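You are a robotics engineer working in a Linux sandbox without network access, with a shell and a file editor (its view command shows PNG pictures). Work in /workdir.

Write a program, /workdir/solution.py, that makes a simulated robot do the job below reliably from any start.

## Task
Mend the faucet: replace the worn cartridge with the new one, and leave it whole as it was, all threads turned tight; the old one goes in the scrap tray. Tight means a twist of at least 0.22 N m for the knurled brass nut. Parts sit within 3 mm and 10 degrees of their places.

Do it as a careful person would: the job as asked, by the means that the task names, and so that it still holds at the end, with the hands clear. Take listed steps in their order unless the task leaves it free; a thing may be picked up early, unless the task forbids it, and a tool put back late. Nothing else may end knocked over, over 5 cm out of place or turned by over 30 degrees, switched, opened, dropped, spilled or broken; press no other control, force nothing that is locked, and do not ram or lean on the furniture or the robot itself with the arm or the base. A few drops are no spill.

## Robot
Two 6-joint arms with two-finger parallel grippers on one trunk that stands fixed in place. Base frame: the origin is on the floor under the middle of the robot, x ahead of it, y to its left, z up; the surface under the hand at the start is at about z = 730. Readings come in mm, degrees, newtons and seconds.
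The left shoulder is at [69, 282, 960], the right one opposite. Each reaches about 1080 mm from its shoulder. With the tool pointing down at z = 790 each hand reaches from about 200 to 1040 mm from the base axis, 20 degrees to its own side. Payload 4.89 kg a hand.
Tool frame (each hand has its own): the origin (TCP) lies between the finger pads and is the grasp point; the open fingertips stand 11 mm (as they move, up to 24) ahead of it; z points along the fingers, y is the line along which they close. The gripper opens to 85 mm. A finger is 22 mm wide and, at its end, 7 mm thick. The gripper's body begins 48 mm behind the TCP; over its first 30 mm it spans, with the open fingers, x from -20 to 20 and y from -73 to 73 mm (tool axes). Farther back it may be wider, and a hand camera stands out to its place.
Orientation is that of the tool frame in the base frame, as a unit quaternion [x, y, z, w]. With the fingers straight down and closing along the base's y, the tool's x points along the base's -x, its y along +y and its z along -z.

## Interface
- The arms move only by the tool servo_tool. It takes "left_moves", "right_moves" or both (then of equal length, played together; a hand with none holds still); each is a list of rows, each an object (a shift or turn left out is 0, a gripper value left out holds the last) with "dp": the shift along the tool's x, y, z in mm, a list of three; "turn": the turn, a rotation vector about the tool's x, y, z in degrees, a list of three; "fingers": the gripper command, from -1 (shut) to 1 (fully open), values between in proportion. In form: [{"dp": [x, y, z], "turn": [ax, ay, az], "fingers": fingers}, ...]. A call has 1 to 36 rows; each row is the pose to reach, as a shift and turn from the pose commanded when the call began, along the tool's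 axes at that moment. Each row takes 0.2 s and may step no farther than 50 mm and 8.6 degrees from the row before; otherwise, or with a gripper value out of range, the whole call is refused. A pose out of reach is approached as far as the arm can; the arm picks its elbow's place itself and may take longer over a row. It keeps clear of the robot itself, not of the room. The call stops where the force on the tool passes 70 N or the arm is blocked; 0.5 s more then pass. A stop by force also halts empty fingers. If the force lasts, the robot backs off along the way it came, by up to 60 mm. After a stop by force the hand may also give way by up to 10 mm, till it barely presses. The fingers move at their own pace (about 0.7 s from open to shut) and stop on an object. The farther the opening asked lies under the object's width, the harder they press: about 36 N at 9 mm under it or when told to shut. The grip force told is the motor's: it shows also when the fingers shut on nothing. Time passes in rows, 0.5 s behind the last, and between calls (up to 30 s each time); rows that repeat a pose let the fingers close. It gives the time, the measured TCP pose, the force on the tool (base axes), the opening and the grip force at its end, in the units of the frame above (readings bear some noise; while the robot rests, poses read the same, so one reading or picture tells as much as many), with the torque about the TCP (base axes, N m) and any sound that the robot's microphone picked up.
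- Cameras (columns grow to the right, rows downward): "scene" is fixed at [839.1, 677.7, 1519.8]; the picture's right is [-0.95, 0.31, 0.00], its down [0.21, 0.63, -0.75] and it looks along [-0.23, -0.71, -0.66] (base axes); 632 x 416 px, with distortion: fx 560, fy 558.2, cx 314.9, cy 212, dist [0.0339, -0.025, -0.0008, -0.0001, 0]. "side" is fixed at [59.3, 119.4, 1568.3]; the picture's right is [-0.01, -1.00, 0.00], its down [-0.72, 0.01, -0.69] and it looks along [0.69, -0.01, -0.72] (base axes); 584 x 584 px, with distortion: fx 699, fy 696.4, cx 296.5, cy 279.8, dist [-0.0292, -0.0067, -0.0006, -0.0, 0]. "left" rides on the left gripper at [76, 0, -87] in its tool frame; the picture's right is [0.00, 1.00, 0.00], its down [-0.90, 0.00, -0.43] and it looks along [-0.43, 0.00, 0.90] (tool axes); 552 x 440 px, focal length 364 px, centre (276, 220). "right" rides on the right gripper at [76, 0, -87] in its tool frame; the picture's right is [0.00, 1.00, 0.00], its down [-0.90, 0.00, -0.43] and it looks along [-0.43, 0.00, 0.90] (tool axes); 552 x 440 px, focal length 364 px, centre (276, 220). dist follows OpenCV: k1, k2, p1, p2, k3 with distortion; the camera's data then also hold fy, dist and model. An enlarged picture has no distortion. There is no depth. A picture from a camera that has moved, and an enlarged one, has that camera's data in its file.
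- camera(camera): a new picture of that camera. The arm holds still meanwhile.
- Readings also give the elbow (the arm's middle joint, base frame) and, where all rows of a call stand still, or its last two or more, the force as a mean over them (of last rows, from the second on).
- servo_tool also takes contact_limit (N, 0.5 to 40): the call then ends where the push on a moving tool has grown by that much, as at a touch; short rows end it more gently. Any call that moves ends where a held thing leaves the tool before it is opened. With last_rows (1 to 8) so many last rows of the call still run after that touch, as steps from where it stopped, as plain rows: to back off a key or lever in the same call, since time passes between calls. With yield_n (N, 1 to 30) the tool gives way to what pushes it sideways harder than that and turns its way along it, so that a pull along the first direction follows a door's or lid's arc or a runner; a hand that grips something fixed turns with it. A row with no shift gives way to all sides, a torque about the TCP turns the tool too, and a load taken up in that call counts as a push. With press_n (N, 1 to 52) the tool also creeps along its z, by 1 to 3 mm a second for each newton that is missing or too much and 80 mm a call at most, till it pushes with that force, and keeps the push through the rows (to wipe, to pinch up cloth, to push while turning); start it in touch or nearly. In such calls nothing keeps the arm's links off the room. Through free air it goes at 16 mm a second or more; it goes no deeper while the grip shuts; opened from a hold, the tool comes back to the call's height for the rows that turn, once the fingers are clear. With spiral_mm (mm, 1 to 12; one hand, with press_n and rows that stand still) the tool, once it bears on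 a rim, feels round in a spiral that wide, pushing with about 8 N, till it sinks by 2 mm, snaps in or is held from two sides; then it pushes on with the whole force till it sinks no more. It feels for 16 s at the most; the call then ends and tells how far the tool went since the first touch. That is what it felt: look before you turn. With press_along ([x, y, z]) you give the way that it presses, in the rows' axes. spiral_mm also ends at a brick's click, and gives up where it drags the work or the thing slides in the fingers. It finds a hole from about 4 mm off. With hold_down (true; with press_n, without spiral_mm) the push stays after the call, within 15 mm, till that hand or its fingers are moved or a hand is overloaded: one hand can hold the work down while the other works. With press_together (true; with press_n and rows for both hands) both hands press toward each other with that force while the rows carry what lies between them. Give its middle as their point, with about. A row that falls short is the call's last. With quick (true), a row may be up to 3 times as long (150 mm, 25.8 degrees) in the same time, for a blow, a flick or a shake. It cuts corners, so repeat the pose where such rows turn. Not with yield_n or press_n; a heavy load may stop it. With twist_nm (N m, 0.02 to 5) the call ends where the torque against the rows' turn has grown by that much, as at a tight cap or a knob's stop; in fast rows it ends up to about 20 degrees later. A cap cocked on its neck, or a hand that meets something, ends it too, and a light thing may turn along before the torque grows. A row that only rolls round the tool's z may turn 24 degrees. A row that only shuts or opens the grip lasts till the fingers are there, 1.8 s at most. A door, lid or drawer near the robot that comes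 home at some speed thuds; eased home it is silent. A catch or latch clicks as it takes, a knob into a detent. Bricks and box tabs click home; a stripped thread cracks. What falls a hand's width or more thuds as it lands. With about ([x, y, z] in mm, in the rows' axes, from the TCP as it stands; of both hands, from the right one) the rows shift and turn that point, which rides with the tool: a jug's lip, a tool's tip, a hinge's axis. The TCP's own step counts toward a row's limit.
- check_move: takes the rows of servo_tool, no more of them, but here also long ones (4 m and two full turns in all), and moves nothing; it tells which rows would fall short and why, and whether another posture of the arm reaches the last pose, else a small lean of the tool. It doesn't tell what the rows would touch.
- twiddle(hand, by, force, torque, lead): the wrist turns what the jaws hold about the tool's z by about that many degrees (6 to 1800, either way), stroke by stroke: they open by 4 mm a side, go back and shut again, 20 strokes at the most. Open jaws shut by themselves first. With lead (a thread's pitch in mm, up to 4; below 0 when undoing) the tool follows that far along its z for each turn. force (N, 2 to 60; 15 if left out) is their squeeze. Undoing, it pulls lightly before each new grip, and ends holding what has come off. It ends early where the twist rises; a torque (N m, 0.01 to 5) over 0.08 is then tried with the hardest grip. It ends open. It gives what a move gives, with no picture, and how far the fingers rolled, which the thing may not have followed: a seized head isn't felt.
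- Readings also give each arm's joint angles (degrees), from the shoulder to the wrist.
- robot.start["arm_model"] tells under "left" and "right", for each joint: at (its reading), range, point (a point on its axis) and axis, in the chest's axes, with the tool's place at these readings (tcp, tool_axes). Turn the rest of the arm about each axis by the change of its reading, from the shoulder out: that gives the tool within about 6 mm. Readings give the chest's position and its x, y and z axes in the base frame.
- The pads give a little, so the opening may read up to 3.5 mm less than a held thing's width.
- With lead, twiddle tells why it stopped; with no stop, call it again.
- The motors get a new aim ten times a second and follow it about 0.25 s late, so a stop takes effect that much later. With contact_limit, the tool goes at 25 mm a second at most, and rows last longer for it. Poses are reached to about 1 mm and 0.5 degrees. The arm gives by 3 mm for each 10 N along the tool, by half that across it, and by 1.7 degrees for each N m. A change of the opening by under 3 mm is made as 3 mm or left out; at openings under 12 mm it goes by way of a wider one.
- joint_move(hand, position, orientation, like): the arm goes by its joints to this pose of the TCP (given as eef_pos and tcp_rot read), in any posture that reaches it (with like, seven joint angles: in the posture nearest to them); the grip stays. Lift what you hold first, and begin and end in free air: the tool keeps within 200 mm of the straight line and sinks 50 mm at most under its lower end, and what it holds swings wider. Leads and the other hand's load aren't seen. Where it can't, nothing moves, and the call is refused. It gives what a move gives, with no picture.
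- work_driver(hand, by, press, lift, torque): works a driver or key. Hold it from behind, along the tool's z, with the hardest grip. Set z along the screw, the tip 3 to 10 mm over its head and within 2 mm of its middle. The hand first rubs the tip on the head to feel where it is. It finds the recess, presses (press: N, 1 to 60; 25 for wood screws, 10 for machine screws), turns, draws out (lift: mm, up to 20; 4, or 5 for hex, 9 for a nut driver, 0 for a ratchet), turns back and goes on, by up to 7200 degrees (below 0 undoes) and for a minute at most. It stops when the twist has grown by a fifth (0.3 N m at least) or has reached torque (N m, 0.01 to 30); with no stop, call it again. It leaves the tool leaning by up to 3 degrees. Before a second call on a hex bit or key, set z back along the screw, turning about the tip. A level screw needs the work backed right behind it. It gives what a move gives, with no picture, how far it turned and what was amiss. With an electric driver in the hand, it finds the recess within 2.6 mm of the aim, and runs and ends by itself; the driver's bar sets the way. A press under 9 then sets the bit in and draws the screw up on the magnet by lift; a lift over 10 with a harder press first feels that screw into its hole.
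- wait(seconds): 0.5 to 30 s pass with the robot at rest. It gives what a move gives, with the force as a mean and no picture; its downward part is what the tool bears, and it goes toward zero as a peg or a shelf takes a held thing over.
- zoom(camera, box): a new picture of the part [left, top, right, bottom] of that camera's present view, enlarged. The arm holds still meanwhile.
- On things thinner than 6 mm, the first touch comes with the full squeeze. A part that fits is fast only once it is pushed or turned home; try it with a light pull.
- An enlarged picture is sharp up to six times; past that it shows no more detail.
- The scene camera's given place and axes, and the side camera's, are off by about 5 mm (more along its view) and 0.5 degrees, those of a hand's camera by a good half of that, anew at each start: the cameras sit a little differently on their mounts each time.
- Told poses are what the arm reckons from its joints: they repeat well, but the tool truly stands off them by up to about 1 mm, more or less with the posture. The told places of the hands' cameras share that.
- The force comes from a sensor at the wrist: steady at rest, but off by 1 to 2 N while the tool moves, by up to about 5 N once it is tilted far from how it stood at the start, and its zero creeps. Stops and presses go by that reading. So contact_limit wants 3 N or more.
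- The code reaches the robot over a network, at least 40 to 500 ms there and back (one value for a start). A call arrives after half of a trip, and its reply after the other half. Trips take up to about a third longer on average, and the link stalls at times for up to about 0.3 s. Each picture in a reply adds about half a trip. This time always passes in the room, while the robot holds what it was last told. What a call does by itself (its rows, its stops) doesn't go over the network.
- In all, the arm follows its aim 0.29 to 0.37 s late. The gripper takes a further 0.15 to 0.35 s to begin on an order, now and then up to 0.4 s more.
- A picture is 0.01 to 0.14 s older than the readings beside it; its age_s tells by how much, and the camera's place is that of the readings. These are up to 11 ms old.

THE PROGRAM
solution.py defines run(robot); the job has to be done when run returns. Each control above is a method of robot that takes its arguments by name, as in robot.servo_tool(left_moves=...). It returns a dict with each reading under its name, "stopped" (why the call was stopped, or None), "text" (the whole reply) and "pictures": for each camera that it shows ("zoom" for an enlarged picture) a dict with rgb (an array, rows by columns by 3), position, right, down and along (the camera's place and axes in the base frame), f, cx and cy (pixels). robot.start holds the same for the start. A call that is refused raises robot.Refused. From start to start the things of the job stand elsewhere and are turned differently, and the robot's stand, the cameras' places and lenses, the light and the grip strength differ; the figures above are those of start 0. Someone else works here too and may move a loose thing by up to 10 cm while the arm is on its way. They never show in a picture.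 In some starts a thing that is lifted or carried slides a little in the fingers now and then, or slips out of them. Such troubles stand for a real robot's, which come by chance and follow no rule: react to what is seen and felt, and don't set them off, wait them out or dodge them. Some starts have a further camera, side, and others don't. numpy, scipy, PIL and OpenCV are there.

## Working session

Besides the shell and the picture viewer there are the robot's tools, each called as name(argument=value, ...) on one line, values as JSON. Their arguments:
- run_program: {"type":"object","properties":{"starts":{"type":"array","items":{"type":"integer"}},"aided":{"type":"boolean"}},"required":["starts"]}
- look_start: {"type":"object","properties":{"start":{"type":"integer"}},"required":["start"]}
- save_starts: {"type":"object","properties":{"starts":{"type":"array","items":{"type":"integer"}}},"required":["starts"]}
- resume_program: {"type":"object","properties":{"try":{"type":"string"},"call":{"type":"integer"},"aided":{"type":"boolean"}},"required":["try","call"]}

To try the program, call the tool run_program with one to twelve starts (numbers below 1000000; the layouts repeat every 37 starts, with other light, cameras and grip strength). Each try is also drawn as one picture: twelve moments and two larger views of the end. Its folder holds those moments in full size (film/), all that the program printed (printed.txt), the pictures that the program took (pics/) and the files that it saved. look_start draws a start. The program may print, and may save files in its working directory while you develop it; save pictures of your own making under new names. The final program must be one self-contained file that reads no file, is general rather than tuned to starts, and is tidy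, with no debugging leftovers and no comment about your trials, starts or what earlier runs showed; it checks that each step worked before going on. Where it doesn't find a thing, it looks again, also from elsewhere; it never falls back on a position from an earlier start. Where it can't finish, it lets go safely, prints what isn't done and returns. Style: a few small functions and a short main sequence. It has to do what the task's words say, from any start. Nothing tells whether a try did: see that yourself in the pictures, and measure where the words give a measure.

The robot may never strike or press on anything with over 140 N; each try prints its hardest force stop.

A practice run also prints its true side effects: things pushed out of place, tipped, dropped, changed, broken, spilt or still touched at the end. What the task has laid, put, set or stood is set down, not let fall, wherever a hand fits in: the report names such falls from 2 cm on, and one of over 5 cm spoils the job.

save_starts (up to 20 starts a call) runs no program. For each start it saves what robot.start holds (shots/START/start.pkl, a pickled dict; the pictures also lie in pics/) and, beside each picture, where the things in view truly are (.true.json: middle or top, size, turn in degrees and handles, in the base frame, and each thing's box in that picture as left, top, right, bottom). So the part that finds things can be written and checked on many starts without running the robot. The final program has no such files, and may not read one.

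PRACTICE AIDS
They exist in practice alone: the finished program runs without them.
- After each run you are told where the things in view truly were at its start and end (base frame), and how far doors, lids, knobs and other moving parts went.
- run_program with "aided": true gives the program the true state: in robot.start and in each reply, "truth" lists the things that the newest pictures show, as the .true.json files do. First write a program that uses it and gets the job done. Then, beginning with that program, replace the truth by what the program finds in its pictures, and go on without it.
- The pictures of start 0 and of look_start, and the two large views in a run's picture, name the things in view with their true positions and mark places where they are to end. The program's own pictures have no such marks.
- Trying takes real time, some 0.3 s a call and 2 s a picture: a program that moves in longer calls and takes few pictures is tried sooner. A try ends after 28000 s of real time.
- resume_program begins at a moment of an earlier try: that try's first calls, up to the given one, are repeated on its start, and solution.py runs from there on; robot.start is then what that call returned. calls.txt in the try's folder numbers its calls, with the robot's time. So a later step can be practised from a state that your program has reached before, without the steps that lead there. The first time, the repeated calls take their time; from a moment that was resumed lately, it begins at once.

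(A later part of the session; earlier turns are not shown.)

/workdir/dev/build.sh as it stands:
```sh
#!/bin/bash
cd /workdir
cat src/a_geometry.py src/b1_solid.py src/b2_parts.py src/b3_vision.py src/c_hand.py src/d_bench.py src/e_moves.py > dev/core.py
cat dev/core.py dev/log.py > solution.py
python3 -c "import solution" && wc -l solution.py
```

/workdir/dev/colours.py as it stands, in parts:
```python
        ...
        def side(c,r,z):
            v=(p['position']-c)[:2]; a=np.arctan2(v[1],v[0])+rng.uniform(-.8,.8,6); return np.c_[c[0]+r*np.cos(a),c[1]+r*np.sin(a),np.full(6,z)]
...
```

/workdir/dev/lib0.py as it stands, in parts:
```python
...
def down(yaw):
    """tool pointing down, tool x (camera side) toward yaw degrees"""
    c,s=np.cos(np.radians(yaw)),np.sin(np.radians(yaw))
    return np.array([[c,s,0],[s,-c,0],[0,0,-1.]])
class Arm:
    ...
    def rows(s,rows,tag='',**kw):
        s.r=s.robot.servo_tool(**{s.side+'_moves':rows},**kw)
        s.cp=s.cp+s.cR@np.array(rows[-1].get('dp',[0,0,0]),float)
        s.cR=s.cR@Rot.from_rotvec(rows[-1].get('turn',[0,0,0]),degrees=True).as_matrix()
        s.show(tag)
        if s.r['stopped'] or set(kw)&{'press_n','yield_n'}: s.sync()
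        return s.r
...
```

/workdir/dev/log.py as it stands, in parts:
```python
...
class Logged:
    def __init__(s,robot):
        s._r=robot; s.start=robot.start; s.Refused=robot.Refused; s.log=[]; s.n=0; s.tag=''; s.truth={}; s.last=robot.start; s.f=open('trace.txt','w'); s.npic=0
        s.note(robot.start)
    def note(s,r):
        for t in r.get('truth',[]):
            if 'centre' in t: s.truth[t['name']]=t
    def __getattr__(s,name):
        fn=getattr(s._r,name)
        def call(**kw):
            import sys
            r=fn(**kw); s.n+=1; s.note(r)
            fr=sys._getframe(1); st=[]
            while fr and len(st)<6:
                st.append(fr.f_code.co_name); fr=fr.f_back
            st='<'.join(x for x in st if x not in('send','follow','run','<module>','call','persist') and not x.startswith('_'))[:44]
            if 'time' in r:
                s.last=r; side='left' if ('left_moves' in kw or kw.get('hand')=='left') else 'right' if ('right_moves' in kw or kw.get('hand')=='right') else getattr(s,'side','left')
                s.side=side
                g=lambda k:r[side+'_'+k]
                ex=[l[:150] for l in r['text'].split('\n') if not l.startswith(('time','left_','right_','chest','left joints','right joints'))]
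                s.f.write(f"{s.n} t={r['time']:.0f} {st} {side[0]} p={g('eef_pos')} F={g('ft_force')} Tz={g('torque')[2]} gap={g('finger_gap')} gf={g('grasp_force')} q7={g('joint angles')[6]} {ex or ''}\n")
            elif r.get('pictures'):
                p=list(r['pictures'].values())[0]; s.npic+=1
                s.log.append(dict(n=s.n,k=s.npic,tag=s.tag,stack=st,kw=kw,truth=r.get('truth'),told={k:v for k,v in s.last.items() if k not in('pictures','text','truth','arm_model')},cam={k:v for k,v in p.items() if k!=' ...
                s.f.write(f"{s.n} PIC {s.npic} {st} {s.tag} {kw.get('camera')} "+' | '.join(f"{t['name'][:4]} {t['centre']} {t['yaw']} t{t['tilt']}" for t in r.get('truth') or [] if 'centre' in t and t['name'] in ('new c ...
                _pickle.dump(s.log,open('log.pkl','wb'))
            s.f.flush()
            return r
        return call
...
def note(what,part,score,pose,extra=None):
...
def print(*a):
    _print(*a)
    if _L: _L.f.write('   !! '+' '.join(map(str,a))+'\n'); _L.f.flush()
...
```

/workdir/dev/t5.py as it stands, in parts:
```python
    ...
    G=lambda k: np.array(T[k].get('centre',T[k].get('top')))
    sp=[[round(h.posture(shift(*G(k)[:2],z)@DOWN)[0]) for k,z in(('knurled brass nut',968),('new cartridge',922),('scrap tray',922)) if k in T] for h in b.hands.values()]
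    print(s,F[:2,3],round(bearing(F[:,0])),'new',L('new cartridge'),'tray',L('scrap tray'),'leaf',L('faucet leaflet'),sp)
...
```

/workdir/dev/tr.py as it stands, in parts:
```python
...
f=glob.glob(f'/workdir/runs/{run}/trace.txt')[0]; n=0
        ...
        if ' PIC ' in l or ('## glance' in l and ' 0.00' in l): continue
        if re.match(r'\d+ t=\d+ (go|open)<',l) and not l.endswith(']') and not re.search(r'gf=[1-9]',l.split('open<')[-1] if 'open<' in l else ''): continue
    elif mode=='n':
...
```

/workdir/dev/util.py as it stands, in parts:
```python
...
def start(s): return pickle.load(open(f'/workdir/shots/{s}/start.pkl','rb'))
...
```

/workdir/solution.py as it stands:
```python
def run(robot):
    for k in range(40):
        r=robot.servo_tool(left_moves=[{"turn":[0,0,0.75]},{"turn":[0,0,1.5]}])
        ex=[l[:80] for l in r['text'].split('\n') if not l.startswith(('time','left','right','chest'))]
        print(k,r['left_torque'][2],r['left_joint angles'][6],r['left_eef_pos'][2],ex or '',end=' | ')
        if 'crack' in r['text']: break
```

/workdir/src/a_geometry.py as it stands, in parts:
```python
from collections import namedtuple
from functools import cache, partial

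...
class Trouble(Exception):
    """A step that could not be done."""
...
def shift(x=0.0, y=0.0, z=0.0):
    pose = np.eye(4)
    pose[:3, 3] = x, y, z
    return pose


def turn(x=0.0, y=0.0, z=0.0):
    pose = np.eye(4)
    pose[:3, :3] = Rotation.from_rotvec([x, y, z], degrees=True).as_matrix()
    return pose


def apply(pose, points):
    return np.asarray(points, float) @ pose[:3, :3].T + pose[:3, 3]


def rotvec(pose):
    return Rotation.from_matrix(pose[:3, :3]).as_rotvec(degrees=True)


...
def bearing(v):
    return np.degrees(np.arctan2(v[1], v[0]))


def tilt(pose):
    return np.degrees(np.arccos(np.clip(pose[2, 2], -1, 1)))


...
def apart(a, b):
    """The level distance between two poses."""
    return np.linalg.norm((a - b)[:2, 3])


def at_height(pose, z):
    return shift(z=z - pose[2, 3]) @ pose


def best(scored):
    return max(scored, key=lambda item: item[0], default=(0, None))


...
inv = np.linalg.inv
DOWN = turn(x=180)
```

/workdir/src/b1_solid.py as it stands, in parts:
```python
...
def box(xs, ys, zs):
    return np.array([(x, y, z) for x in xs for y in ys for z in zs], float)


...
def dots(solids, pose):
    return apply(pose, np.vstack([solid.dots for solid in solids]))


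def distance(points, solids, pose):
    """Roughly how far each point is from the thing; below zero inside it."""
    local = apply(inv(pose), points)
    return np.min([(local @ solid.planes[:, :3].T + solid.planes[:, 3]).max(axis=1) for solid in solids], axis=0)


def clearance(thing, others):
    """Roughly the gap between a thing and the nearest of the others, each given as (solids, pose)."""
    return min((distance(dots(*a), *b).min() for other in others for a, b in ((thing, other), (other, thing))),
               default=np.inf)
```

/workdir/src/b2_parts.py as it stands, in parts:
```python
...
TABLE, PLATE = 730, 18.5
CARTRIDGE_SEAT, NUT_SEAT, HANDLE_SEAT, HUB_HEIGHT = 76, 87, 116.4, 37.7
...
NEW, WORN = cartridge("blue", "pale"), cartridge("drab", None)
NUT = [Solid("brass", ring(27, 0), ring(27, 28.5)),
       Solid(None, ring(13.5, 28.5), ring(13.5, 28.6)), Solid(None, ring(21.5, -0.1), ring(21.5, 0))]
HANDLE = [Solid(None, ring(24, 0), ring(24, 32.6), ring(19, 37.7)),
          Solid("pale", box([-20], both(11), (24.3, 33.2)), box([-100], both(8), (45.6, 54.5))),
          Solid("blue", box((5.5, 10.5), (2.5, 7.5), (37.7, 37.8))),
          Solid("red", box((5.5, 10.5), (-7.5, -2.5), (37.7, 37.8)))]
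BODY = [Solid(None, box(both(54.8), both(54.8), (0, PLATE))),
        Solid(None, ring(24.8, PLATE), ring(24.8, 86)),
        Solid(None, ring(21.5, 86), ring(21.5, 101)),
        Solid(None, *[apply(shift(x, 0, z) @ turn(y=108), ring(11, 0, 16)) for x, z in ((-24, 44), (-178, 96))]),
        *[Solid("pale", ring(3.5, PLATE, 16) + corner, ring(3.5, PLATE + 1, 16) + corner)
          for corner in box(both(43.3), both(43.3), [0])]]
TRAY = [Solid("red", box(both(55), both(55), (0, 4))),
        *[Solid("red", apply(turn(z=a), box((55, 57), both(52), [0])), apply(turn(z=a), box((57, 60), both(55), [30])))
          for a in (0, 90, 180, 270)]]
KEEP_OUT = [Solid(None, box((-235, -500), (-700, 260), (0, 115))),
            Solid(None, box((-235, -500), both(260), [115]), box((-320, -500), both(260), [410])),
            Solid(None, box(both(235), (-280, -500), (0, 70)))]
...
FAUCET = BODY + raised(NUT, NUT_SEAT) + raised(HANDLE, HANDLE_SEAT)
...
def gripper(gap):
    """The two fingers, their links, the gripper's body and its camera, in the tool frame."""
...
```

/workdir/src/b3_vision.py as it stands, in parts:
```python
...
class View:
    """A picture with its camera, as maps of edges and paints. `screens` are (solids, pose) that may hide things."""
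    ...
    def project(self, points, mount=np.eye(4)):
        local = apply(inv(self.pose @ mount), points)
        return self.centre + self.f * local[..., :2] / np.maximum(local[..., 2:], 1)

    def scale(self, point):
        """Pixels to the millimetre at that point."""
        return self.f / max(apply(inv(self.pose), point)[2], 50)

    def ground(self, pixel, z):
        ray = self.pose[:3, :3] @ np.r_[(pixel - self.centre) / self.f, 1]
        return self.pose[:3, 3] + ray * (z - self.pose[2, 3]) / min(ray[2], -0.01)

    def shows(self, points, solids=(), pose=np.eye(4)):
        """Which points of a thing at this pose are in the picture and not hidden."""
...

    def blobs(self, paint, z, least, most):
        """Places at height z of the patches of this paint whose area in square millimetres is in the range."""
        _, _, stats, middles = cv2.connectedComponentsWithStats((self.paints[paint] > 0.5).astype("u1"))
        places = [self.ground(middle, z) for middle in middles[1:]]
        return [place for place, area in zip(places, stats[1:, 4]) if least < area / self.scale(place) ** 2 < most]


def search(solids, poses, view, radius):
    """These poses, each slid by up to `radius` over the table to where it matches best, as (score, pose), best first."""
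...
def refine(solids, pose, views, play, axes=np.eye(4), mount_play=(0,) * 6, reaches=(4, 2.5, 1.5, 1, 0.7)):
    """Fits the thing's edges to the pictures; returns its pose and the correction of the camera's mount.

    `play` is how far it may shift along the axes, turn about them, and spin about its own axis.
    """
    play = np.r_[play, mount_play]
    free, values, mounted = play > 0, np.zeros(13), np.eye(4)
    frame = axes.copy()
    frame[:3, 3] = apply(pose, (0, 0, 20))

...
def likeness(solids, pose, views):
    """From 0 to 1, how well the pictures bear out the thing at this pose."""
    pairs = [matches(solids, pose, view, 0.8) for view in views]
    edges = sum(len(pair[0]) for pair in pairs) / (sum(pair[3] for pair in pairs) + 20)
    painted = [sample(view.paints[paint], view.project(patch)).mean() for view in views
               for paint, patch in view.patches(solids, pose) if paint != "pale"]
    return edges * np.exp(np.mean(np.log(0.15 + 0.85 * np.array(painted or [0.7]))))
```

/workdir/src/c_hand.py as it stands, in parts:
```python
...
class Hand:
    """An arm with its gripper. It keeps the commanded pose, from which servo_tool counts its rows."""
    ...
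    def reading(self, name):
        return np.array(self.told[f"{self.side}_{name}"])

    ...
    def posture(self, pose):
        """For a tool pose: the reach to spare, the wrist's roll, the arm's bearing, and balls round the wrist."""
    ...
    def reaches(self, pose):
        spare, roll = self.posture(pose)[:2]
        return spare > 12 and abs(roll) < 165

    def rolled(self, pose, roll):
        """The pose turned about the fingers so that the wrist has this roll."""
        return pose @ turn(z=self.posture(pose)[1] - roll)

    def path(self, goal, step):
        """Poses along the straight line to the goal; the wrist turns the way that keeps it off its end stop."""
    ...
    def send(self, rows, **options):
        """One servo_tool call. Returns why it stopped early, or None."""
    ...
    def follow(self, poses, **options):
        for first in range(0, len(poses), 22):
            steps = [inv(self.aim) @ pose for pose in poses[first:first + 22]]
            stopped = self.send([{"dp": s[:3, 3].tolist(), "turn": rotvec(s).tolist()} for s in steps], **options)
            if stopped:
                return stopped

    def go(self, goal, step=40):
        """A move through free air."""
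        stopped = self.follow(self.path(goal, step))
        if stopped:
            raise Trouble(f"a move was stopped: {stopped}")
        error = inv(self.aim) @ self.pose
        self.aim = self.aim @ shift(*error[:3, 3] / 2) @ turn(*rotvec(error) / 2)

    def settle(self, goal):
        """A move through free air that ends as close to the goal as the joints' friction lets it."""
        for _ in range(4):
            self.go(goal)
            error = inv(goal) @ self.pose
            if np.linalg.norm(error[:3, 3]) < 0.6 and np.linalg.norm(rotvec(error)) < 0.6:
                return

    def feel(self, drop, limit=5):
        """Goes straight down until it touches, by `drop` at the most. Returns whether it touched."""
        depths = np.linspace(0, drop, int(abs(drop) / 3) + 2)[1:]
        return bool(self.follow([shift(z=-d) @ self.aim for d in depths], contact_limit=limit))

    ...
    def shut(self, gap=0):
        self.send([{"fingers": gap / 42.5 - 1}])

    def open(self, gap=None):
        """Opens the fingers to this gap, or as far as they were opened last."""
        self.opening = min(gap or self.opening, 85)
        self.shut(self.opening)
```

```bash
cd /workdir && python3 - <<'E'
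def sub(f,a,b,n=1):
    s=open(f).read(); assert s.count(a)>=1,(f,a); open(f,'w').write(s.replace(a,b,n))
v='src/b3_vision.py'
sub(v,'''    def blobs(self, paint, z, least, most):
        """Places at height z of the patches of this paint whose area in square millimetres is in the range."""''','''    def blobs(self, paint, height, least, most):
        """Places, at that height over the table, of the patches of this paint that have so many square millimetres."""''')
sub(v,'self.ground(middle, z) for','self.ground(middle, TABLE + height) for')
E
cat > src/d_bench.py <<'E'


# ---------------------------------------------------------------- the loose parts

ALL_ROUND = range(0, 360, 10)
SURE = 0.5
Grip = namedtuple("Grip", "pose width pitch")


def on_faucet(pose):
    return pose[2, 3] > TABLE + 60


def laid(solids, rotation):
    """The pose of a thing so turned that lies on the plane z = 0 with its main piece over the origin."""
    lowest = min(apply(rotation, solid.corners)[:, 2].min() for solid in solids[:2])
    return shift(*-apply(rotation, solids[0].corners.mean(axis=0))[:2], -lowest) @ rotation


def grips(frame, ahead, width, yaws, pitches):
    """Grips that pinch the frame's origin, `ahead` of the TCP; at pitch 0 they come down the frame's z axis."""
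    return [Grip(frame @ turn(z=yaw) @ turn(y=pitch) @ DOWN @ shift(z=-ahead), width, pitch)
            for pitch in pitches for yaw in yaws]


class Part:
    """A thing's shape, the patch of paint that gives it away, how it may lie and be held, and where it is."""

    def __init__(self, name, solids, mark, seat=None, tumbles=(), holds=()):
        self.name, self.solids, self.mark, self.seat, self.holds = name, solids, mark, seat, holds
        self.rests = [np.eye(4)] + [laid(solids, rotation) for rotation in tumbles]
        self.size = 45 + np.ptp(dots(solids, np.eye(4)), axis=0).max()
        self.pose = self.grip = None

    def middle(self, pose=None):
        return apply(self.pose if pose is None else pose, self.solids[0].corners.mean(axis=0))

    def polish(self, pose, views):
        """Fits the part to the pictures from this pose, and again from its best spin: (likeness, pose)."""
        play = (8, 8, 6, 5, 5, 10, 10) if len(views) > 1 else (8, 8, 3, 0, 0, 10, 0)
        pose = refine(self.solids, pose, views, play)[0]
        spins = [pose @ turn(z=spin) for spin in ALL_ROUND]
        _, pose = best([(-1, pose)] + [item for view in views for item in search(self.solids, spins, view, 0)])
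        pose = refine(self.solids, pose, views, play)[0]
        return likeness(self.solids, pose, views), pose

    def fit(self, points, views, radius=24, standing=False):
        """The best match to the pictures of the part resting near one of these points: (likeness, pose)."""
        found = [search(self.solids, [shift(*point) @ turn(z=yaw) @ rest for yaw in range(0, 360, 12)], view, radius)[:2]
                 for rest in self.rests[:1 if standing else None] for point in points for view in views]
        poses = (pose for _, pose in ranked(sum(found, []))
                 if on_faucet(pose) or clearance((self.solids, pose), views[0].screens) > -6)
        result = 0, None
        for pose in islice(poses, 6):
            result = best([result, self.polish(pose, views)])
            if result[0] > SURE + 0.15:
                break
        return result


def loose_parts():
    square, on_side = range(0, 360, 90), [turn(y=90)]
    cartridge_holds = (grips(shift(z=62), 13, 9, square, [0]) + grips(shift(z=64), 16, 9, square, (10, -10, 20, -20))
                       + grips(shift(z=19), 14, 35, ALL_ROUND, (25, 45, 90, 135)))
    nut_holds = (grips(shift(z=14), 10, 54, ALL_ROUND, [0])
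                 + grips(shift(z=14), 14, 54, ALL_ROUND, (25, 45, 90, 135, 180)))
    handle_holds = grips(shift(z=14), 8, 48, (0, 180), (0, 25, -25, 135, -135, 180))
    handle_tumbles = [turn(y=-31), turn(y=188), turn(y=-9) @ turn(x=90), turn(y=-9) @ turn(x=-90)]
    return (Part("scrap tray", TRAY, ("red", 12, 3000, 25000)),
            Part("new cartridge", NEW, ("blue", 25, 150, 2500), CARTRIDGE_SEAT, on_side, cartridge_holds),
            Part("worn cartridge", WORN, ("red", 25, 8, 250), CARTRIDGE_SEAT, on_side, cartridge_holds),
            Part("nut", NUT, ("brass", 20, 300, 5000), NUT_SEAT, on_side + [turn(y=180)], nut_holds),
            Part("handle", HANDLE, ("blue", 38, 8, 70), HANDLE_SEAT, handle_tumbles, handle_holds))


# ---------------------------------------------------------------- the bench: what is known of it, and looking at it

def above(tool, height=TABLE + 238):
    """The tool drawn back along its fingers to the height at which it travels."""
    return tool @ shift(z=(height - tool[2, 3]) / tool[2, 2])


def settled(pose):
    """The pose with the small errors taken out that a thing standing on the table cannot have."""
    if tilt(pose) < 6 and abs(pose[2, 3] - TABLE) < 3:
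        return shift(*apply(pose, (0, 0, 25))[:2], TABLE) @ turn(z=bearing(pose[:, 0]))
    return pose


class Bench:
    def __init__(self, robot):
        self.robot, self.hand, self.faucet, self.mount = robot, None, None, np.eye(4)
        self.hands = {side: Hand(robot, side) for side in ("left", "right")}
        self.lenses = {camera: View(picture) for camera, picture in robot.start["pictures"].items()}
        self.riders = {side: inv(hand.pose) @ self.lenses[side].pose for side, hand in self.hands.items()}
        self.parts = self.tray, self.new, self.worn, self.nut, self.handle = loose_parts()

    def things(self, without=None):
        """All that is known to stand on the bench, as (solids, pose)."""
        return [(KEEP_OUT, self.faucet), (BODY, self.faucet)] + [
            (part.solids, part.pose) for part in self.parts if part is not without and part.pose is not None and not part.grip]

    def has_room(self, tool, gap, things):
        """Whether the arm reaches this pose and keeps off the things."""
        balls = self.hand.posture(tool)[3]
        return (self.hand.reaches(tool) and clearance((gripper(gap), tool), things) > 3
                and all((distance(balls[:, :3], *thing) > balls[:, 3]).all() for thing in things))

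    def picture(self, camera, point=None, size=0, screens=()):
        """A new picture; with a size, enlarged to so many millimetres round the point."""
        lens, mount, screens = self.lenses[camera], np.eye(4), list(screens)
        if camera in self.hands:
            hand, mount = self.hands[camera], self.mount
            lens.pose = hand.pose @ self.riders[camera] @ mount
            screens.append((gripper(round(hand.gap))[:4], hand.pose))
        if not size:
            return View(self.robot.camera(camera=camera)["pictures"][camera], mount, screens)
        half = lens.size / 2 * np.clip(size * lens.scale(point) / lens.size[1], 1 / 6, 1)
        middle = np.clip(lens.project(point), half, lens.size - half)
        corners = [int(round(value)) for value in (*middle - half, *middle + half)]
        return View(self.robot.zoom(camera=camera, box=corners)["pictures"]["zoom"], mount, screens)

    def look(self, part, point, size=0, turns=(0,)):
        """Pictures for seeking the part, from over the point, with the hand turned by about so much for each."""
        hand, views = self.hand, []
        outward = bearing(point - hand.base)
        for turned in turns:
            heading = bearing(hand.pose[:, 0]) + turned - outward
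            tools = (above(shift(*point) @ turn(z=outward) @ turn(y=-lean) @ turn(z=heading + yaw) @ DOWN)
                     for lean in (0, 10, 20, -15, 30, 45) for yaw in sorted(range(-180, 180, 30), key=abs))
            tool = next((tool for tool in tools if self.has_room(tool, 85, self.things())), None)
            if tool is not None:
                hand.go(tool)
                views.append(self.picture(hand.side, point, size, self.things(part)))
        return views

    def sighting(self, part, views, places, **options):
        """The best match to the part about these places: on the table, on the faucet's plate or on its own seat."""
        points = []
        for place in places:
            away = apart(shift(*place), self.faucet)
            points += [np.r_[place[:2], TABLE + z] for z, near, far in ((0, 45, 420), (PLATE, 20, 100)) if near < away < far]
            if away < 30 and part.seat:
                points += [apply(self.faucet, (0, 0, part.seat + z)) for z in (0, 8, 16)]
        return part.fit(points, views, **options)

    def find(self, part):
        """Looks for the part where it was last and then all round the faucet, and measures it from two sides."""
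        last = [] if part.pose is None else [part.middle()]
        tiles = apply(self.faucet, box(range(-270, 271, 90), range(-270, 271, 90), [35]))
        for place in last + [apply(self.faucet @ turn(z=a), (150, 0, 0)) for a in (0, 70, -70, 130, -130)]:
            for view in self.look(part, place):
                likely = last + [self.faucet[:3, 3]] + view.blobs(*part.mark)
                for places, radius in ((likely, 24), (tiles[view.shows(tiles)], 48)):
                    score, pose = self.sighting(part, [view], places, radius=radius)
                    note('sighted', part, score, pose)
                    if score > 0.3:
                        middle = part.middle(pose)
                        score, pose = self.sighting(part, self.look(part, middle, part.size, (0, 120)), [middle])
                        note('find', part, score, pose)
                        if score > SURE:
                            part.pose = settled(pose)
                            return
        raise Trouble(f"the {part.name} is nowhere to be seen")

    def confirm(self, part, play=(3, 3, 0, 0, 0, 4, 0)):
        """Whether the part is where it is thought to be, by a picture from where the hand stands; corrects its pose."""
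        view = self.picture(self.hand.side, part.middle(), part.size, self.things(part))
        pose = refine(part.solids, part.pose, [view], play)[0]
        there = likeness(part.solids, pose, [view]) > SURE
        note('confirm', part, likeness(part.solids, pose, [view]), pose)
        if there:
            part.pose = pose
        return there

    def keep_track(self, part):
        if not self.confirm(part):
            self.find(part)

    def glance(self, held):
        """Takes note of the loose things that show in a picture from here; returns whether any has moved."""
        carried = held.solids, self.hand.pose @ inv(held.grip.pose)
        view = self.picture(self.hand.side, screens=[carried, (BODY, self.faucet)])
        moved = False
        for part in self.parts:
            if part is not held and not on_faucet(part.pose):
                near = [place for place in view.blobs(*part.mark) if apart(shift(*place), part.pose) < 150]
                score, pose = self.sighting(part, [view], near, standing=True)
                note('glance', part, score, pose)
                if score > SURE + 0.1 and apart(pose, part.pose) > 8:
                    part.pose, moved = settled(pose), True
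        return moved

    def measure(self, part):
        """Sees how the part sits in the fingers; returns whether that could be made out."""
        tool = self.hand.pose
        part.pose = tool @ inv(part.grip.pose)
        view = self.picture(self.hand.side, apply(part.pose, (0, 0, 24)), 85)
        fits = [refine(part.solids, tool @ shift(x, 0, z) @ turn(y=swing) @ inv(part.grip.pose), [view],
                       (5, 0.6, 5, 0.6, 8, 2, 0), tool)[0]
                for x, z, swing in [(0, 0, 0), (0, 6, 0), (0, 12, 0), (5, 3, 0), (-5, 3, 0), (0, 3, 12), (0, 3, -12)]]
        score, pose = best((likeness(part.solids, pose, [view]), pose) for pose in fits)
        note('measure', part, score, pose, inv(tool) @ pose @ part.grip.pose)
        if score > SURE:
            part.pose, part.grip = pose, part.grip._replace(pose=inv(pose) @ tool)
        return score > SURE


# ---------------------------------------------------------------- getting ready

def stand_by(hand):
    hand.go(above(hand.pose, 1180))
    hand.go(shift(350, 400 if hand.side == "left" else -400, 1200) @ turn(z=180) @ DOWN)


def spot_faucet(bench):
    """Rough poses for the faucet: brass in the pictures gives the places to try, enlarged pictures decide."""
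    whole = Part("faucet", FAUCET, ("brass", 100, 150, 6000))
    fixed = [camera for camera in bench.lenses if camera not in bench.hands]
    views = bench.lenses.values()
    for _ in range(3):
        fits = [whole.fit([np.r_[blob[:2], TABLE]], [view]) for view in views
                for blob in view.blobs(*whole.mark) if np.linalg.norm(blob[:2]) < 1300]
        for _, pose in ranked(item for item in fits if item[0] > 0.15)[:5]:
            closer = [bench.picture(camera, apply(pose, (0, 0, 80)), 380) for camera in fixed]
            score, pose = best(whole.fit([np.r_[pose[:2, 3], TABLE]], [view]) for view in closer)
            note('spot', whole, score, pose)
            if score > 0.42:
                yield at_height(pose, TABLE)
        for hand in bench.hands.values():
            stand_by(hand)
        views = [bench.picture(camera) for camera in bench.lenses]


def choose_hand(bench):
    """Takes the arm that reaches the faucet and the loose things best, and gets the other out of the way."""
    view = bench.picture("scene", bench.faucet[:3, 3], 520, [(FAUCET, bench.faucet)])
    for part in (bench.new, bench.tray):
        score, pose = bench.sighting(part, [view], view.blobs(*part.mark), standing=True)
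        note('choose', part, score, pose)
        part.pose = at_height(pose, TABLE) if score > 0.3 else None

    def spare(hand):
        places = [(bench.faucet, 0)] + [(part.pose, 90) for part in (bench.new, bench.tray) if part.pose is not None]
        return min(hand.posture(above(pose @ DOWN))[0] + by_leaning for pose, by_leaning in places)

    idle, bench.hand = sorted(bench.hands.values(), key=spare)
    stand_by(idle)


def measure_faucet(bench):
    """Measures the faucet from four sides, which also tells how the camera sits on the hand; returns whether it could."""
    hand, faucet, views, poses = bench.hand, bench.faucet, [], []
    hand.go(above(hand.pose, 1160))
    for roll, height, aside in ((-135, 1000, 40), (-45, 935, 0), (45, 1000, -40), (135, 935, 0)):
        tool = hand.rolled(at_height(faucet, height) @ DOWN, roll)
        hand.go(tool @ shift(y=aside) if hand.reaches(tool @ shift(y=aside)) else above(tool))
        view = bench.picture(hand.side, apply(faucet, (0, 0, 130)), 140)
        found = search(FAUCET, [faucet @ turn(z=yaw) for yaw in range(-14, 15, 2)], view, 28)[:3]
        fits = [refine(FAUCET, pose, [view], (8, 8, 3, 0, 0, 6, 0))[0] for _, pose in found]
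        score, pose = best((likeness(FAUCET, pose, [view]), pose) for pose in fits)
        if score < 0.3:
            return False
        faucet, views, poses = at_height(pose, TABLE), views + [view], poses + [pose]
    faucet[:2, 3] = np.mean(poses, axis=0)[:2, 3]
    rough = shift(*np.mean([(faucet - pose)[:3, 3] @ view.pose[:3, :3] for pose, view in zip(poses, views)], axis=0))
    for view in views:
        view.pose = view.pose @ rough
    faucet, fine = refine(FAUCET, faucet, views, (10, 10, 0, 0, 0, 10, 0), mount_play=(4, 4, 4, 0.4, 0.4, 0.4))
    note('faucet', Part('faucet', FAUCET, None), likeness(FAUCET, faucet, views), faucet, rough @ fine)
    if likeness(FAUCET, faucet, views) < SURE:
        return False
    bench.faucet, bench.mount = faucet, rough @ fine
    return True


def get_ready(bench):
    for bench.faucet in spot_faucet(bench):
        choose_hand(bench)
        if measure_faucet(bench):
            break
    else:
        raise Trouble("the faucet is nowhere to be seen")
    for part in (bench.worn, bench.nut, bench.handle):
        part.pose = bench.faucet @ shift(z=part.seat)
    bench.find(bench.new)
    bench.find(bench.tray)
E
cat > src/e_moves.py <<'E'


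# ---------------------------------------------------------------- choosing grips and places

MARGIN = 16


def way_is_free(bench, part, pose, grip):
    """Whether the open hand can go in to this grip on the part at this pose, and out again."""
    tool, gap = pose @ grip.pose, grip.width + MARGIN
    if tool[2, 2] > -0.55 or (on_faucet(pose) and grip.pitch) or not bench.hand.reaches(tool):
        return False
    way = [above(tool)] + [tool @ shift(z=-back) for back in (0, 20, 45, 80)]
    things = bench.things(part) + [(part.solids, pose)]
    return (dots(gripper(gap) + gripper(grip.width), tool)[:, 2].min() > TABLE + 1
            and all(bench.has_room(step, gap, things) for step in way))


def headings(bench, part, grip, place, rest):
    """The poses of the part in this rest and place that the grip has room for, the least turned first."""
    poses = [shift(*place) @ turn(z=yaw) @ rest for yaw in range(0, 360, 30)]
    poses.sort(key=lambda pose: np.linalg.norm(rotvec(inv(part.pose) @ pose)))
    return (pose for pose in poses if way_is_free(bench, part, pose, grip))


def tilts(part):
    """The tilts to set the part down at: upright, so nearly that it rocks upright, on its side, as it lies."""
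    now = tilt(part.pose)
    return [0] + [angle for angle in (25, 90) if angle < now - 20] + [now] * int(now > 20)


def righted(part, grip, angle):
    """The part's rest when it is turned towards upright till this tilt is left."""
    up = part.pose[2, :3] - 0.3 * grip.pose[:3, 2]
    return laid(part.solids, turn(y=-angle) @ turn(z=-bearing(up)))


def free_spots(bench, part, angles, grip):
    """Poses at these tilts on the bare table near the faucet, the roomiest first, where the part can be stood up."""
    others = bench.things(part)
    offsets = np.array([apply(turn(z=a), (r, 0, 0)) for r in (110, 130, 150) for a in range(0, 360, 15)])
    places = apply(bench.faucet, offsets)
    room = np.min([distance(places + (0, 0, z), *thing) for thing in others for z in (15, 60, 100)], axis=0)
    merit = np.minimum(room, 70) - 0.1 * np.linalg.norm(offsets, axis=1) - 0.05 * abs(offsets[:, 0])
    good = [places[k] for k in np.argsort(-merit)
            if room[k] > 40 and bench.hand.posture(above(shift(*places[k]) @ DOWN))[0] > 25]
    from_the_top = [hold for hold in part.holds if hold.pose[2, 2] < -0.4]
    for angle in angles:
        for place in good[:16]:
            for pose in headings(bench, part, grip, place, righted(part, grip, angle)):
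                if clearance((part.solids, pose), others) > 15 and (
                        angle < 45 or any(way_is_free(bench, part, pose, hold) for hold in from_the_top)):
                    yield pose


def choose(bench, part, goals):
    """The handiest grip that has room both where the part is and at one of its goals, or None."""
    def effort(grip):
        tool = part.pose @ grip.pose
        return 2000 * (1 + tool[2, 2]) + abs(bench.hand.posture(tool)[1]) - 30 * grip.pose[0, 0]

    for grip in sorted(part.holds, key=effort):
        if way_is_free(bench, part, part.pose, grip) and next(goals(grip), None) is not None:
            return grip


# ---------------------------------------------------------------- taking and setting down

def holds(hand, grip):
    return grip.width - 4.5 < hand.gap < grip.width + 5


def carried(bench, part, tool):
    """The tool drawn back just so far that the part in it passes over all that stands on the bench."""
    top = max(dots(*thing)[:, 2].max() for thing in bench.things(part) if thing[0] is not KEEP_OUT)
    return above(tool, tool[2, 3] + top + 15 - dots(part.solids, tool @ inv(part.grip.pose))[:, 2].min())


def lift(bench, part, grip):
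    hand = bench.hand
    if holds(hand, grip):
        hand.go(shift(z=30) @ hand.aim, step=4)
        part.grip = grip
        hand.go(carried(bench, part, hand.aim))
    if not holds(hand, grip):
        raise Trouble(f"the {part.name} is not in the fingers")


def take(bench, part, grip):
    """Goes to the part, makes sure that it is still there, and picks it up."""
    hand = bench.hand
    hand.go(above(part.pose @ grip.pose))
    hand.open(grip.width + MARGIN)
    hand.go(part.pose @ grip.pose @ shift(z=-70))
    if not bench.confirm(part):
        raise Trouble(f"the {part.name} is not where it was")
    tool = part.pose @ grip.pose
    if hand.follow(hand.path(tool @ shift(z=-3), 6), contact_limit=10):
        raise Trouble(f"the fingers met something on the way to the {part.name}")
    hand.settle(tool)
    hand.shut()
    lift(bench, part, grip)


def let_go(bench, part):
    hand = bench.hand
    if part.grip:
        part.pose, part.grip = hand.pose @ inv(part.grip.pose), None
    hand.open()
    hand.go(above(hand.aim))


def set_down(bench, part, goals):
    """Sets the held part down, by touch, at the first of its goals that is seen to be free."""
    hand = bench.hand
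    for _ in range(4):
        goal = next(goals(part.grip), None)
        if goal is None:
            raise Trouble(f"there is no room to set the {part.name} down")
        hand.go(carried(bench, part, goal @ part.grip.pose))
        if not bench.glance(part):
            break
    bench.measure(part)
    hand.go(shift(z=35) @ goal @ part.grip.pose)
    if not hand.feel(45) or not holds(hand, part.grip):
        raise Trouble(f"the {part.name} did not come to stand")
    let_go(bench, part)


def fetch(bench, part, goals):
    """Gets the part into the hand in a grip that suits its goals; where none does, it first sets it down afresh."""
    for _ in range(5):
        targets = [goals] + [partial(free_spots, bench, part, [angle]) for angle in tilts(part)]
        choices = ((choose(bench, part, target), target) for target in targets)
        grip, target = next((choice for choice in choices if choice[0]), (None, None))
        if not grip:
            break
        note('grip', part, grip.pitch, part.pose @ grip.pose @ DOWN)
        take(bench, part, grip)
        if target is goals:
            return
        set_down(bench, part, target)
        bench.find(part)
    raise Trouble(f"the {part.name} cannot be gripped where it lies")


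def put_on_faucet(bench, part, raised_by=0):
    """Fetches the part, lowers it into its place by touch and lets go."""
    def goals(grip):
        if part is bench.nut:
            return headings(bench, part, grip, seat[:3, 3], np.eye(4))
        return iter([seat] * way_is_free(bench, part, seat, grip))

    hand, seat = bench.hand, bench.faucet @ shift(z=part.seat + raised_by)
    fetch(bench, part, goals)
    goal = next(goals(part.grip))
    for offset in ((0, 0), (0, 0), (1.5, 0), (-1.5, 0), (0, 1.5), (0, -1.5)):
        hand.go(carried(bench, part, goal @ part.grip.pose))
        if not bench.measure(part):
            raise Trouble(f"the {part.name} sits askew in the fingers")
        tool = goal @ part.grip.pose
        hand.settle(shift(*offset) @ at_height(tool, carried(bench, part, tool)[2, 3] - 12))
        hand.feel((hand.aim - tool)[2, 3] + 4, limit=12)
        note('lowered', part, (hand.pose - tool)[2, 3], hand.pose @ inv(part.grip.pose))
        if not holds(hand, part.grip):
            raise Trouble(f"the {part.name} slipped out")
        if (hand.pose - tool)[2, 3] < 3.5:
            return let_go(bench, part)
        hand.go(at_height(hand.aim, carried(bench, part, tool)[2, 3]), step=10)
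    raise Trouble(f"the {part.name} does not go into its place")


def check_seat(bench, part):
    """Makes sure, by a picture from above, that the part sits where it belongs."""
    part.pose = seat = bench.faucet @ shift(z=part.seat)
    seen = bench.confirm(part, (1, 1, 4, 0, 0, 5, 0))
    error = inv(seat) @ part.pose
    note('seat', part, seen, part.pose, error)
    if not seen or np.linalg.norm(error[:3, 3]) > 3 or abs(bearing(error[:, 0])) > 9:
        raise Trouble(f"the {part.name} does not sit in its place")


# ---------------------------------------------------------------- the steps of the job

STROKE = 310
LEAD = 1.5 * STROKE / 360
THREAD = 5
TIGHT = 0.45


def park(bench, part):
    """Takes the part off the faucet, if it is there, and sets it down beside it."""
    spots = partial(free_spots, bench, part, tilts(part))
    if on_faucet(part.pose) and not part.grip:
        fetch(bench, part, spots)
    if part.grip:
        set_down(bench, part, spots)
        bench.keep_track(part)


def grip_nut(bench, roll, height, gap=0):
    """Rolls the open hand, which stands over the faucet, to the start of a stroke and shuts it on the nut."""
    hand = bench.hand
    hand.open(70)
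    hand.roll(hand.posture(hand.aim)[1] - roll)
    hand.settle(hand.rolled(bench.faucet @ shift(z=height + 24) @ DOWN, roll))
    hand.shut(gap)
    if not holds(hand, bench.nut.holds[0]):
        raise Trouble("the nut is not between the fingers")


def unscrew(bench, nut):
    """Undoes the nut, if it is on its thread, till a light pull lifts it, and sets it down."""
    hand, height = bench.hand, nut.pose[2, 3] - TABLE
    if on_faucet(nut.pose) and height < nut.seat + THREAD + 3:
        hand.go(above(hand.rolled(bench.faucet @ DOWN, -STROKE / 2)))
        for stroke in range(10):
            grip_nut(bench, -STROKE / 2, min(height + stroke * LEAD, nut.seat + THREAD))
            hand.roll(-STROKE, -LEAD)
            before = hand.pose
            hand.send([{"dp": [0, 0, -4]}] * 3)
            note('pull', nut, (hand.pose - before)[2, 3], None)
            if (hand.pose - before)[2, 3] > 2:
                break
            hand.send([{"dp": [0, 0, 4]}])
        else:
            raise Trouble("the nut does not come off")
        nut.pose = hand.pose @ inv(nut.holds[0].pose)
        lift(bench, nut, nut.holds[0])
    park(bench, nut)


def scrap(bench, worn):
    def in_tray(grip):
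        for angle in (0, 90):
            yield from headings(bench, worn, grip, apply(tray.pose, (0, 0, 4)), righted(worn, grip, angle))

    tray = bench.tray
    fetch(bench, worn, in_tray)
    set_down(bench, worn, in_tray)
    bench.keep_track(worn)
    bench.keep_track(tray)
    if abs(apply(inv(tray.pose), worn.middle())).max() > 45:
        raise Trouble("the worn cartridge is not in the tray")


def insert(bench, new):
    put_on_faucet(bench, new)
    check_seat(bench, new)


def screw_on(bench, nut):
    """Starts the nut afresh, runs it down in a light grip and tightens it in a hard one."""
    hand = bench.hand
    unscrew(bench, nut)
    put_on_faucet(bench, nut, THREAD)
    for stroke in range(8):
        grip_nut(bench, STROKE / 2, nut.seat + max(THREAD - stroke * LEAD, 0), gap=50)
        hand.send([{"dp": [0, 0, 1.5]}])
        if hand.roll(STROKE, LEAD, step=12, twist_nm=0.15):
            break
    grip_nut(bench, 60, nut.seat)
    for _ in range(90):
        twist = hand.reading("torque")[2]
        if twist > TIGHT:
            break
        hand.roll(1 if twist > 0.12 else 2)
    else:
        raise Trouble("the nut does not get tight")
    let_go(bench, nut)
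    check_seat(bench, nut)


def push_on(bench, handle):
    """Sets the handle on the stem and presses it with the fingertips till it snaps home."""
    hand = bench.hand
    hand.heard = ""
    put_on_faucet(bench, handle)
    hand.open(14)
    hand.settle(hand.rolled(bench.faucet @ shift(z=handle.seat + HUB_HEIGHT + 32) @ DOWN, hand.posture(hand.aim)[1]))
    hand.feel(14)
    hand.send([{}] * 15, press_n=50)
    hand.go(above(hand.aim))
    hand.open(70)
    if "snap" not in hand.heard:
        raise Trouble("the handle did not snap home")
    check_seat(bench, handle)


def free_hand(bench, part):
    """Sets down what the hand still holds, or else opens it, and draws it back."""
    hand = bench.hand
    if part.grip and holds(hand, part.grip):
        part.pose = hand.pose @ inv(part.grip.pose)
        hand.go(carried(bench, part, hand.aim))
        park(bench, part)
    else:
        let_go(bench, part)


def persist(bench, step, part):
    """Does a step on a part; after a mishap it frees the hand, finds the part again and starts afresh."""
    for attempt in range(6):
        try:
            if attempt:
                free_hand(bench, part)
                bench.find(part)
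            return step(bench, part)
        except Trouble as trouble:
            print(f"A mishap: {trouble}.")
    free_hand(bench, part)
    raise Trouble(f"the work on the {part.name} failed again and again")


def run(robot):
    bench = Bench(robot)
    to_do = [("take the handle off", park, bench.handle),
             ("unscrew the nut", unscrew, bench.nut),
             ("put the worn cartridge in the tray", scrap, bench.worn),
             ("put the new cartridge in", insert, bench.new),
             ("screw the nut tight", screw_on, bench.nut),
             ("press the handle on", push_on, bench.handle)]
    try:
        get_ready(bench)
        while to_do:
            persist(bench, *to_do[0][1:])
            to_do.pop(0)
        print("The faucet is mended.")
        stand_by(bench.hand)
    except (Trouble, robot.Refused) as trouble:
        print(f"Stopped: {trouble}. Not done: {', '.join(step[0] for step in to_do) or 'nothing'}.")
E
sed -i 's/^from functools import cache, partial/from functools import cache, partial\nfrom itertools import islice/' src/a_geometry.py
dev/build.sh; grep -n "heard" runs/013_start2/trace.txt | head -3 | cut -c1-200
```

```text
1151 solution.py
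29:24 t=58 go<lift<fetch<park l p=[410.1, 510.8, 898.4] F=[-0.4, -0.4, -1.7] Tz=-0.02 gap=48.0 gf=53.7 q7=-36.0 ['heard: pop']
237:203 t=420 push_on l p=[410.2, 509.0, 907.7] F=[-8.3, -4.9, 44.8] Tz=0.02 gap=0.0 gf=44.3 q7=-35.7 ['heard: snap']
```

```bash
cd /workdir && python3 - <<'E'
def sub(f,a,b,n=1):
    s=open(f).read(); assert s.count(a)>=1,(f,a); open(f,'w').write(s.replace(a,b,n))
sub('src/e_moves.py','''        hand.go(at_height(hand.aim, carried(bench, part, tool)[2, 3]), step=10)
''','')
sub('src/d_bench.py','turn(y=188)','turn(y=172)')
l='dev/log.py'
sub(l,'''            r=fn(**kw); s.n+=1; s.note(r)
''','''            r=s.sabotage(kw) if name=='servo_tool' and DROPS else None
            r=r or fn(**kw); s.n+=1; s.note(r)
''')
sub(l,'''    def __getattr__(s,name):''','''    def sabotage(s,kw):
        # practice only: lets a carried part fall, to exercise the recovery
        import sys,linecache
        fr=sys._getframe(2); where=key=None
        while fr:
            n=fr.f_code.co_name
            if n in('lift','set_down','put_on_faucet') and where is None: where=n if 'hand.go(carried' in linecache.getline(fr.f_code.co_filename,fr.f_lineno) else ''
            if n=='persist': key=fr.f_locals['step'].__name__
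            fr=fr.f_back
        if not where or not key: return
        if key not in s.plan: s.plan[key]=s.rng.choice(['lift','carry','none'],p=[.2*DROPS.get(key,0),.8*DROPS.get(key,0),1-DROPS.get(key,0)])
        if s.plan[key]!=('lift' if where=='lift' else 'carry'): return
        s.plan[key]='none'; k=[k for k in kw if k.endswith('_moves')][0]; rows=[dict(x) for x in kw[k]]; side=k[:-6]
        i=len(rows)-1 if where=='lift' else int(s.rng.integers(0,max(len(rows)-3,1))); rows=rows[:i+4]; rows+=[dict(rows[-1])]*2
        rows[i]=dict(rows[i],fingers=min((s.last[side+'_finger_gap']+22)/42.5-1,1))
        s._r.servo_tool(**{k:rows}); r=dict(s._r.servo_tool(**{k:[{'fingers':-1}]})); r['stopped']='SABOTAGE: the held thing left the tool'
        return r
    def __getattr__(s,name):''')
sub(l,"s.npic=0\n","s.npic=0; s.plan={}; s.rng=np.random.default_rng(int(robot.start['pictures']['scene']['rgb'].sum()))\n")
sub(l,"s.f.write(f\"{s.n} t=","s.f.write(f\"{s.n} c={__import__('time').process_time():.0f} t=")
sub('dev/tr.py',r"re.match(r'\d+ t=\d+ (go|open)<',l)",r"re.match(r'\d+ (c=\d+ )?t=\d+ (go|open|shut<open)<',l)")
open('dev/build.sh','w').write('''#!/bin/bash
cd /workdir
cat src/a_geometry.py src/b1_solid.py src/b2_parts.py src/b3_vision.py src/c_hand.py src/d_bench.py src/e_moves.py > dev/core.py
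(cat dev/core.py; echo; echo "DROPS=${1:-None}"; cat dev/log.py) > solution.py
echo "note=lambda *a:None" >> dev/core.py
python3 -c "import solution" && wc -l solution.py
''')
E
cat > dev/tp.py <<'E'
import sys,time
from util import start,things
from core import *
np.set_printoptions(suppress=True,precision=0,linewidth=200)
class R: pass
def setup(s):
    r=R(); r.start=start(s); T=things(s); b=Bench(r)
    P=lambda n:shift(*T[n].get('centre',T[n].get('top'))[:2],730)@turn(z=T[n]['yaw']-90)
    b.faucet=P('knurled brass nut'); b.new.pose=P('new cartridge'); b.tray.pose=P('scrap tray') if 'scrap tray' in T else b.faucet@shift(40,160)
    def spare(hand):
        places = [(b.faucet, 0)] + [(part.pose, 90) for part in (b.new, b.tray) if part.pose is not None]
        return min(hand.posture(above(shift(*pose[:3, 3]) @ DOWN))[0] + by_leaning for pose, by_leaning in places)
    idle,b.hand=sorted(b.hands.values(),key=spare)
    for part in (b.worn,b.nut,b.handle): part.pose = b.faucet @ shift(z=part.seat)
    return b
def dry(b,part,goals):
    out=[]
    for _ in range(5):
        targets=[goals]+[partial(free_spots,b,part,[a]) for a in tilts(part)]
        grip,target=next((c for c in ((choose(b,part,t),t) for t in targets) if c[0]),(None,None))
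        if not grip: return out+['NONE']
        part.pose=next(target(grip)); l=inv(b.faucet)@part.pose; out.append(f"{grip.width}/{grip.pitch}>{l[0,3]:.0f},{l[1,3]:.0f},t{tilt(l):.0f}")
        if target is goals: return out
        if 10<tilt(part.pose)<40: part.pose=shift(*part.middle()[:2],730)@turn(z=bearing(part.pose[:,0]))
    return out+['LOOP']
def goals_for(b,part):
    seat=b.faucet@shift(z=part.seat)
    if part is b.worn: return lambda g:(p for a in (0,90) for p in headings(b,part,g,apply(b.tray.pose,(0,0,4)),righted(part,g,a)))
    if part is b.nut: return lambda g:headings(b,part,g,seat[:3,3]+(0,0,5),np.eye(4))
    return lambda g:iter([seat]*way_is_free(b,part,seat,g))
if __name__=='__main__':
  for s in map(int,sys.argv[1:]):
    b=setup(s); t0=time.time(); out=[s,b.hand.side[0]]
    for part in (b.handle,b.nut): out+=dry(b,part,partial(free_spots,b,part,[0]))
    for part in (b.worn,b.new,b.nut,b.handle): out+=['|']+[x.split('>')[0] for x in dry(b,part,goals_for(b,part))]
    print(*out,f'{time.time()-t0:.1f}s',flush=True)
E
dev/build.sh; cd dev; (python3 tp.py $(seq 0 17) > o1.txt 2>&1 & python3 tp.py $(seq 18 35) > o2.txt 2>&1; wait; cat o1.txt o2.txt)
```

```text
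1170 solution.py
0 l 48/0>-0,-130,t0 54/0>-130,75,t0 | 9/0 | 9/0 | 54/0 | 48/0 0.4s
1 l 48/0>34,-126,t0 54/0>126,34,t0 | 9/0 | 9/0 | 54/0 | 48/0 0.3s
2 l 48/0>0,-130,t0 54/0>-130,75,t0 | 9/0 | 9/0 | 54/0 | 48/0 0.2s
3 l 48/0>34,-126,t0 54/0>126,34,t0 | 9/0 | 9/0 | 54/0 | 48/0 0.2s
4 l 48/0>126,34,t0 54/0>-130,75,t0 | 9/0 | 35/25 9/0 | 54/0 | 48/0 0.5s
5 r 48/0>126,34,t0 NONE | 9/0 | 35/25 9/20 9/20 9/20 9/20 LOOP | 54/0 | 48/0 22.6s
6 l 48/0>0,-130,t0 54/0>75,130,t0 | 9/0 | 9/0 | 54/0 | 48/0 0.2s
7 l 48/0>34,-126,t0 54/0>75,130,t0 | 9/0 9/-10 | 9/20 9/0 | 54/0 | 48/0 0.5s
8 l 48/0>-0,-130,t0 54/0>126,-34,t0 | 9/0 | 9/0 | 54/0 | 48/0 0.2s
9 l 48/0>34,-126,t0 54/0>75,130,t0 | 9/0 9/-10 | 9/10 9/0 | 54/0 | 48/0 0.7s
10 r 48/0>-75,130,t0 54/0>0,-110,t0 | 9/0 | 9/0 | 54/0 | 48/0 0.2s
11 l 48/0>75,-130,t0 54/0>126,34,t0 | 9/0 | 9/0 | 54/0 | 48/0 0.2s
12 r 48/0>-0,-130,t0 54/0>130,0,t0 | 9/0 | 9/0 | 54/0 | 48/0 0.2s
13 r 48/0>126,34,t0 54/0>75,130,t0 | 9/0 | 9/10 9/0 | 54/0 | 48/0 0.4s
14 l 48/0>75,130,t0 54/0>75,-130,t0 | 9/0 | 9/0 | 54/0 | 48/0 0.3s
15 l 48/0>75,-130,t0 54/0>126,34,t0 | 9/0 | 9/0 | 54/0 | 48/0 0.2s
16 r 48/0>126,34,t0 54/0>130,-75,t0 | 9/0 | 9/0 | 54/0 | 48/0 0.3s
17 l 48/0>-0,-130,t0 54/0>126,-34,t0 | 9/0 | 9/0 | 54/0 | 48/0 0.2s
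18 l 48/0>34,-126,t0 54/0>126,34,t0 | 9/0 | 9/20 9/0 | 54/0 | 48/0 0.6s
19 r 48/0>126,34,t0 54/0>130,-75,t0 | 9/0 | 9/10 9/0 | 54/0 | 48/0 0.5s
20 r 48/0>-0,-130,t0 54/0>126,34,t0 | 9/0 | 9/0 | 54/0 | 48/0 0.2s
21 l 48/0>126,-34,t0 54/0>-130,75,t0 | 9/0 | 9/10 9/0 | 54/0 | 48/0 0.5s
22 l 48/0>34,-126,t0 54/0>-75,130,t0 | 9/0 | 9/0 | 54/0 | 48/0 0.2s
23 r 48/0>126,-34,t0 54/0>-130,75,t0 | 9/0 | 9/10 9/0 | 54/0 | 48/0 0.4s
24 l 48/0>-0,-130,t0 54/0>34,126,t0 | 9/0 | 9/0 | 54/0 | 48/0 0.2s
25 l 48/0>-0,-130,t0 54/0>130,0,t0 | 9/0 | 9/0 | 54/0 | 48/0 0.2s
26 l 48/0>-0,-130,t0 54/0>126,34,t0 | 9/0 | 9/0 | 54/0 | 48/0 0.2s
27 l 48/0>-34,-126,t0 54/0>126,34,t0 | 9/0 | 9/0 | 54/0 | 48/0 0.2s
28 l 48/0>-0,-130,t0 54/0>75,130,t0 | 9/0 | 9/0 | 54/0 | 48/0 0.2s
29 l 48/0>126,34,t0 54/0>130,-75,t0 | 9/0 | 9/0 | 54/0 | 48/0 0.2s
30 l 48/0>126,-34,t0 54/0>-75,-130,t0 | 9/0 | 9/0 | 54/0 | 48/0 0.2s
31 l 48/0>34,-126,t0 54/0>75,130,t0 | 9/0 | 9/0 | 54/0 | 48/0 0.2s
32 r 48/0>126,-34,t0 54/0>-0,-150,t0 | 9/0 | 9/0 | 54/0 | 48/0 0.4s
33 l 48/0>34,126,t0 54/0>34,-126,t0 | 9/0 | 9/0 | 54/0 | 48/0 0.3s
34 r 48/0>-0,-130,t0 54/0>39,145,t0 | 9/0 | 9/0 | 54/0 | 48/0 0.2s
35 l 48/0>34,-126,t0 54/0>126,34,t0 | 9/0 | 9/10 9/0 | 54/0 | 48/0 0.5s
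```

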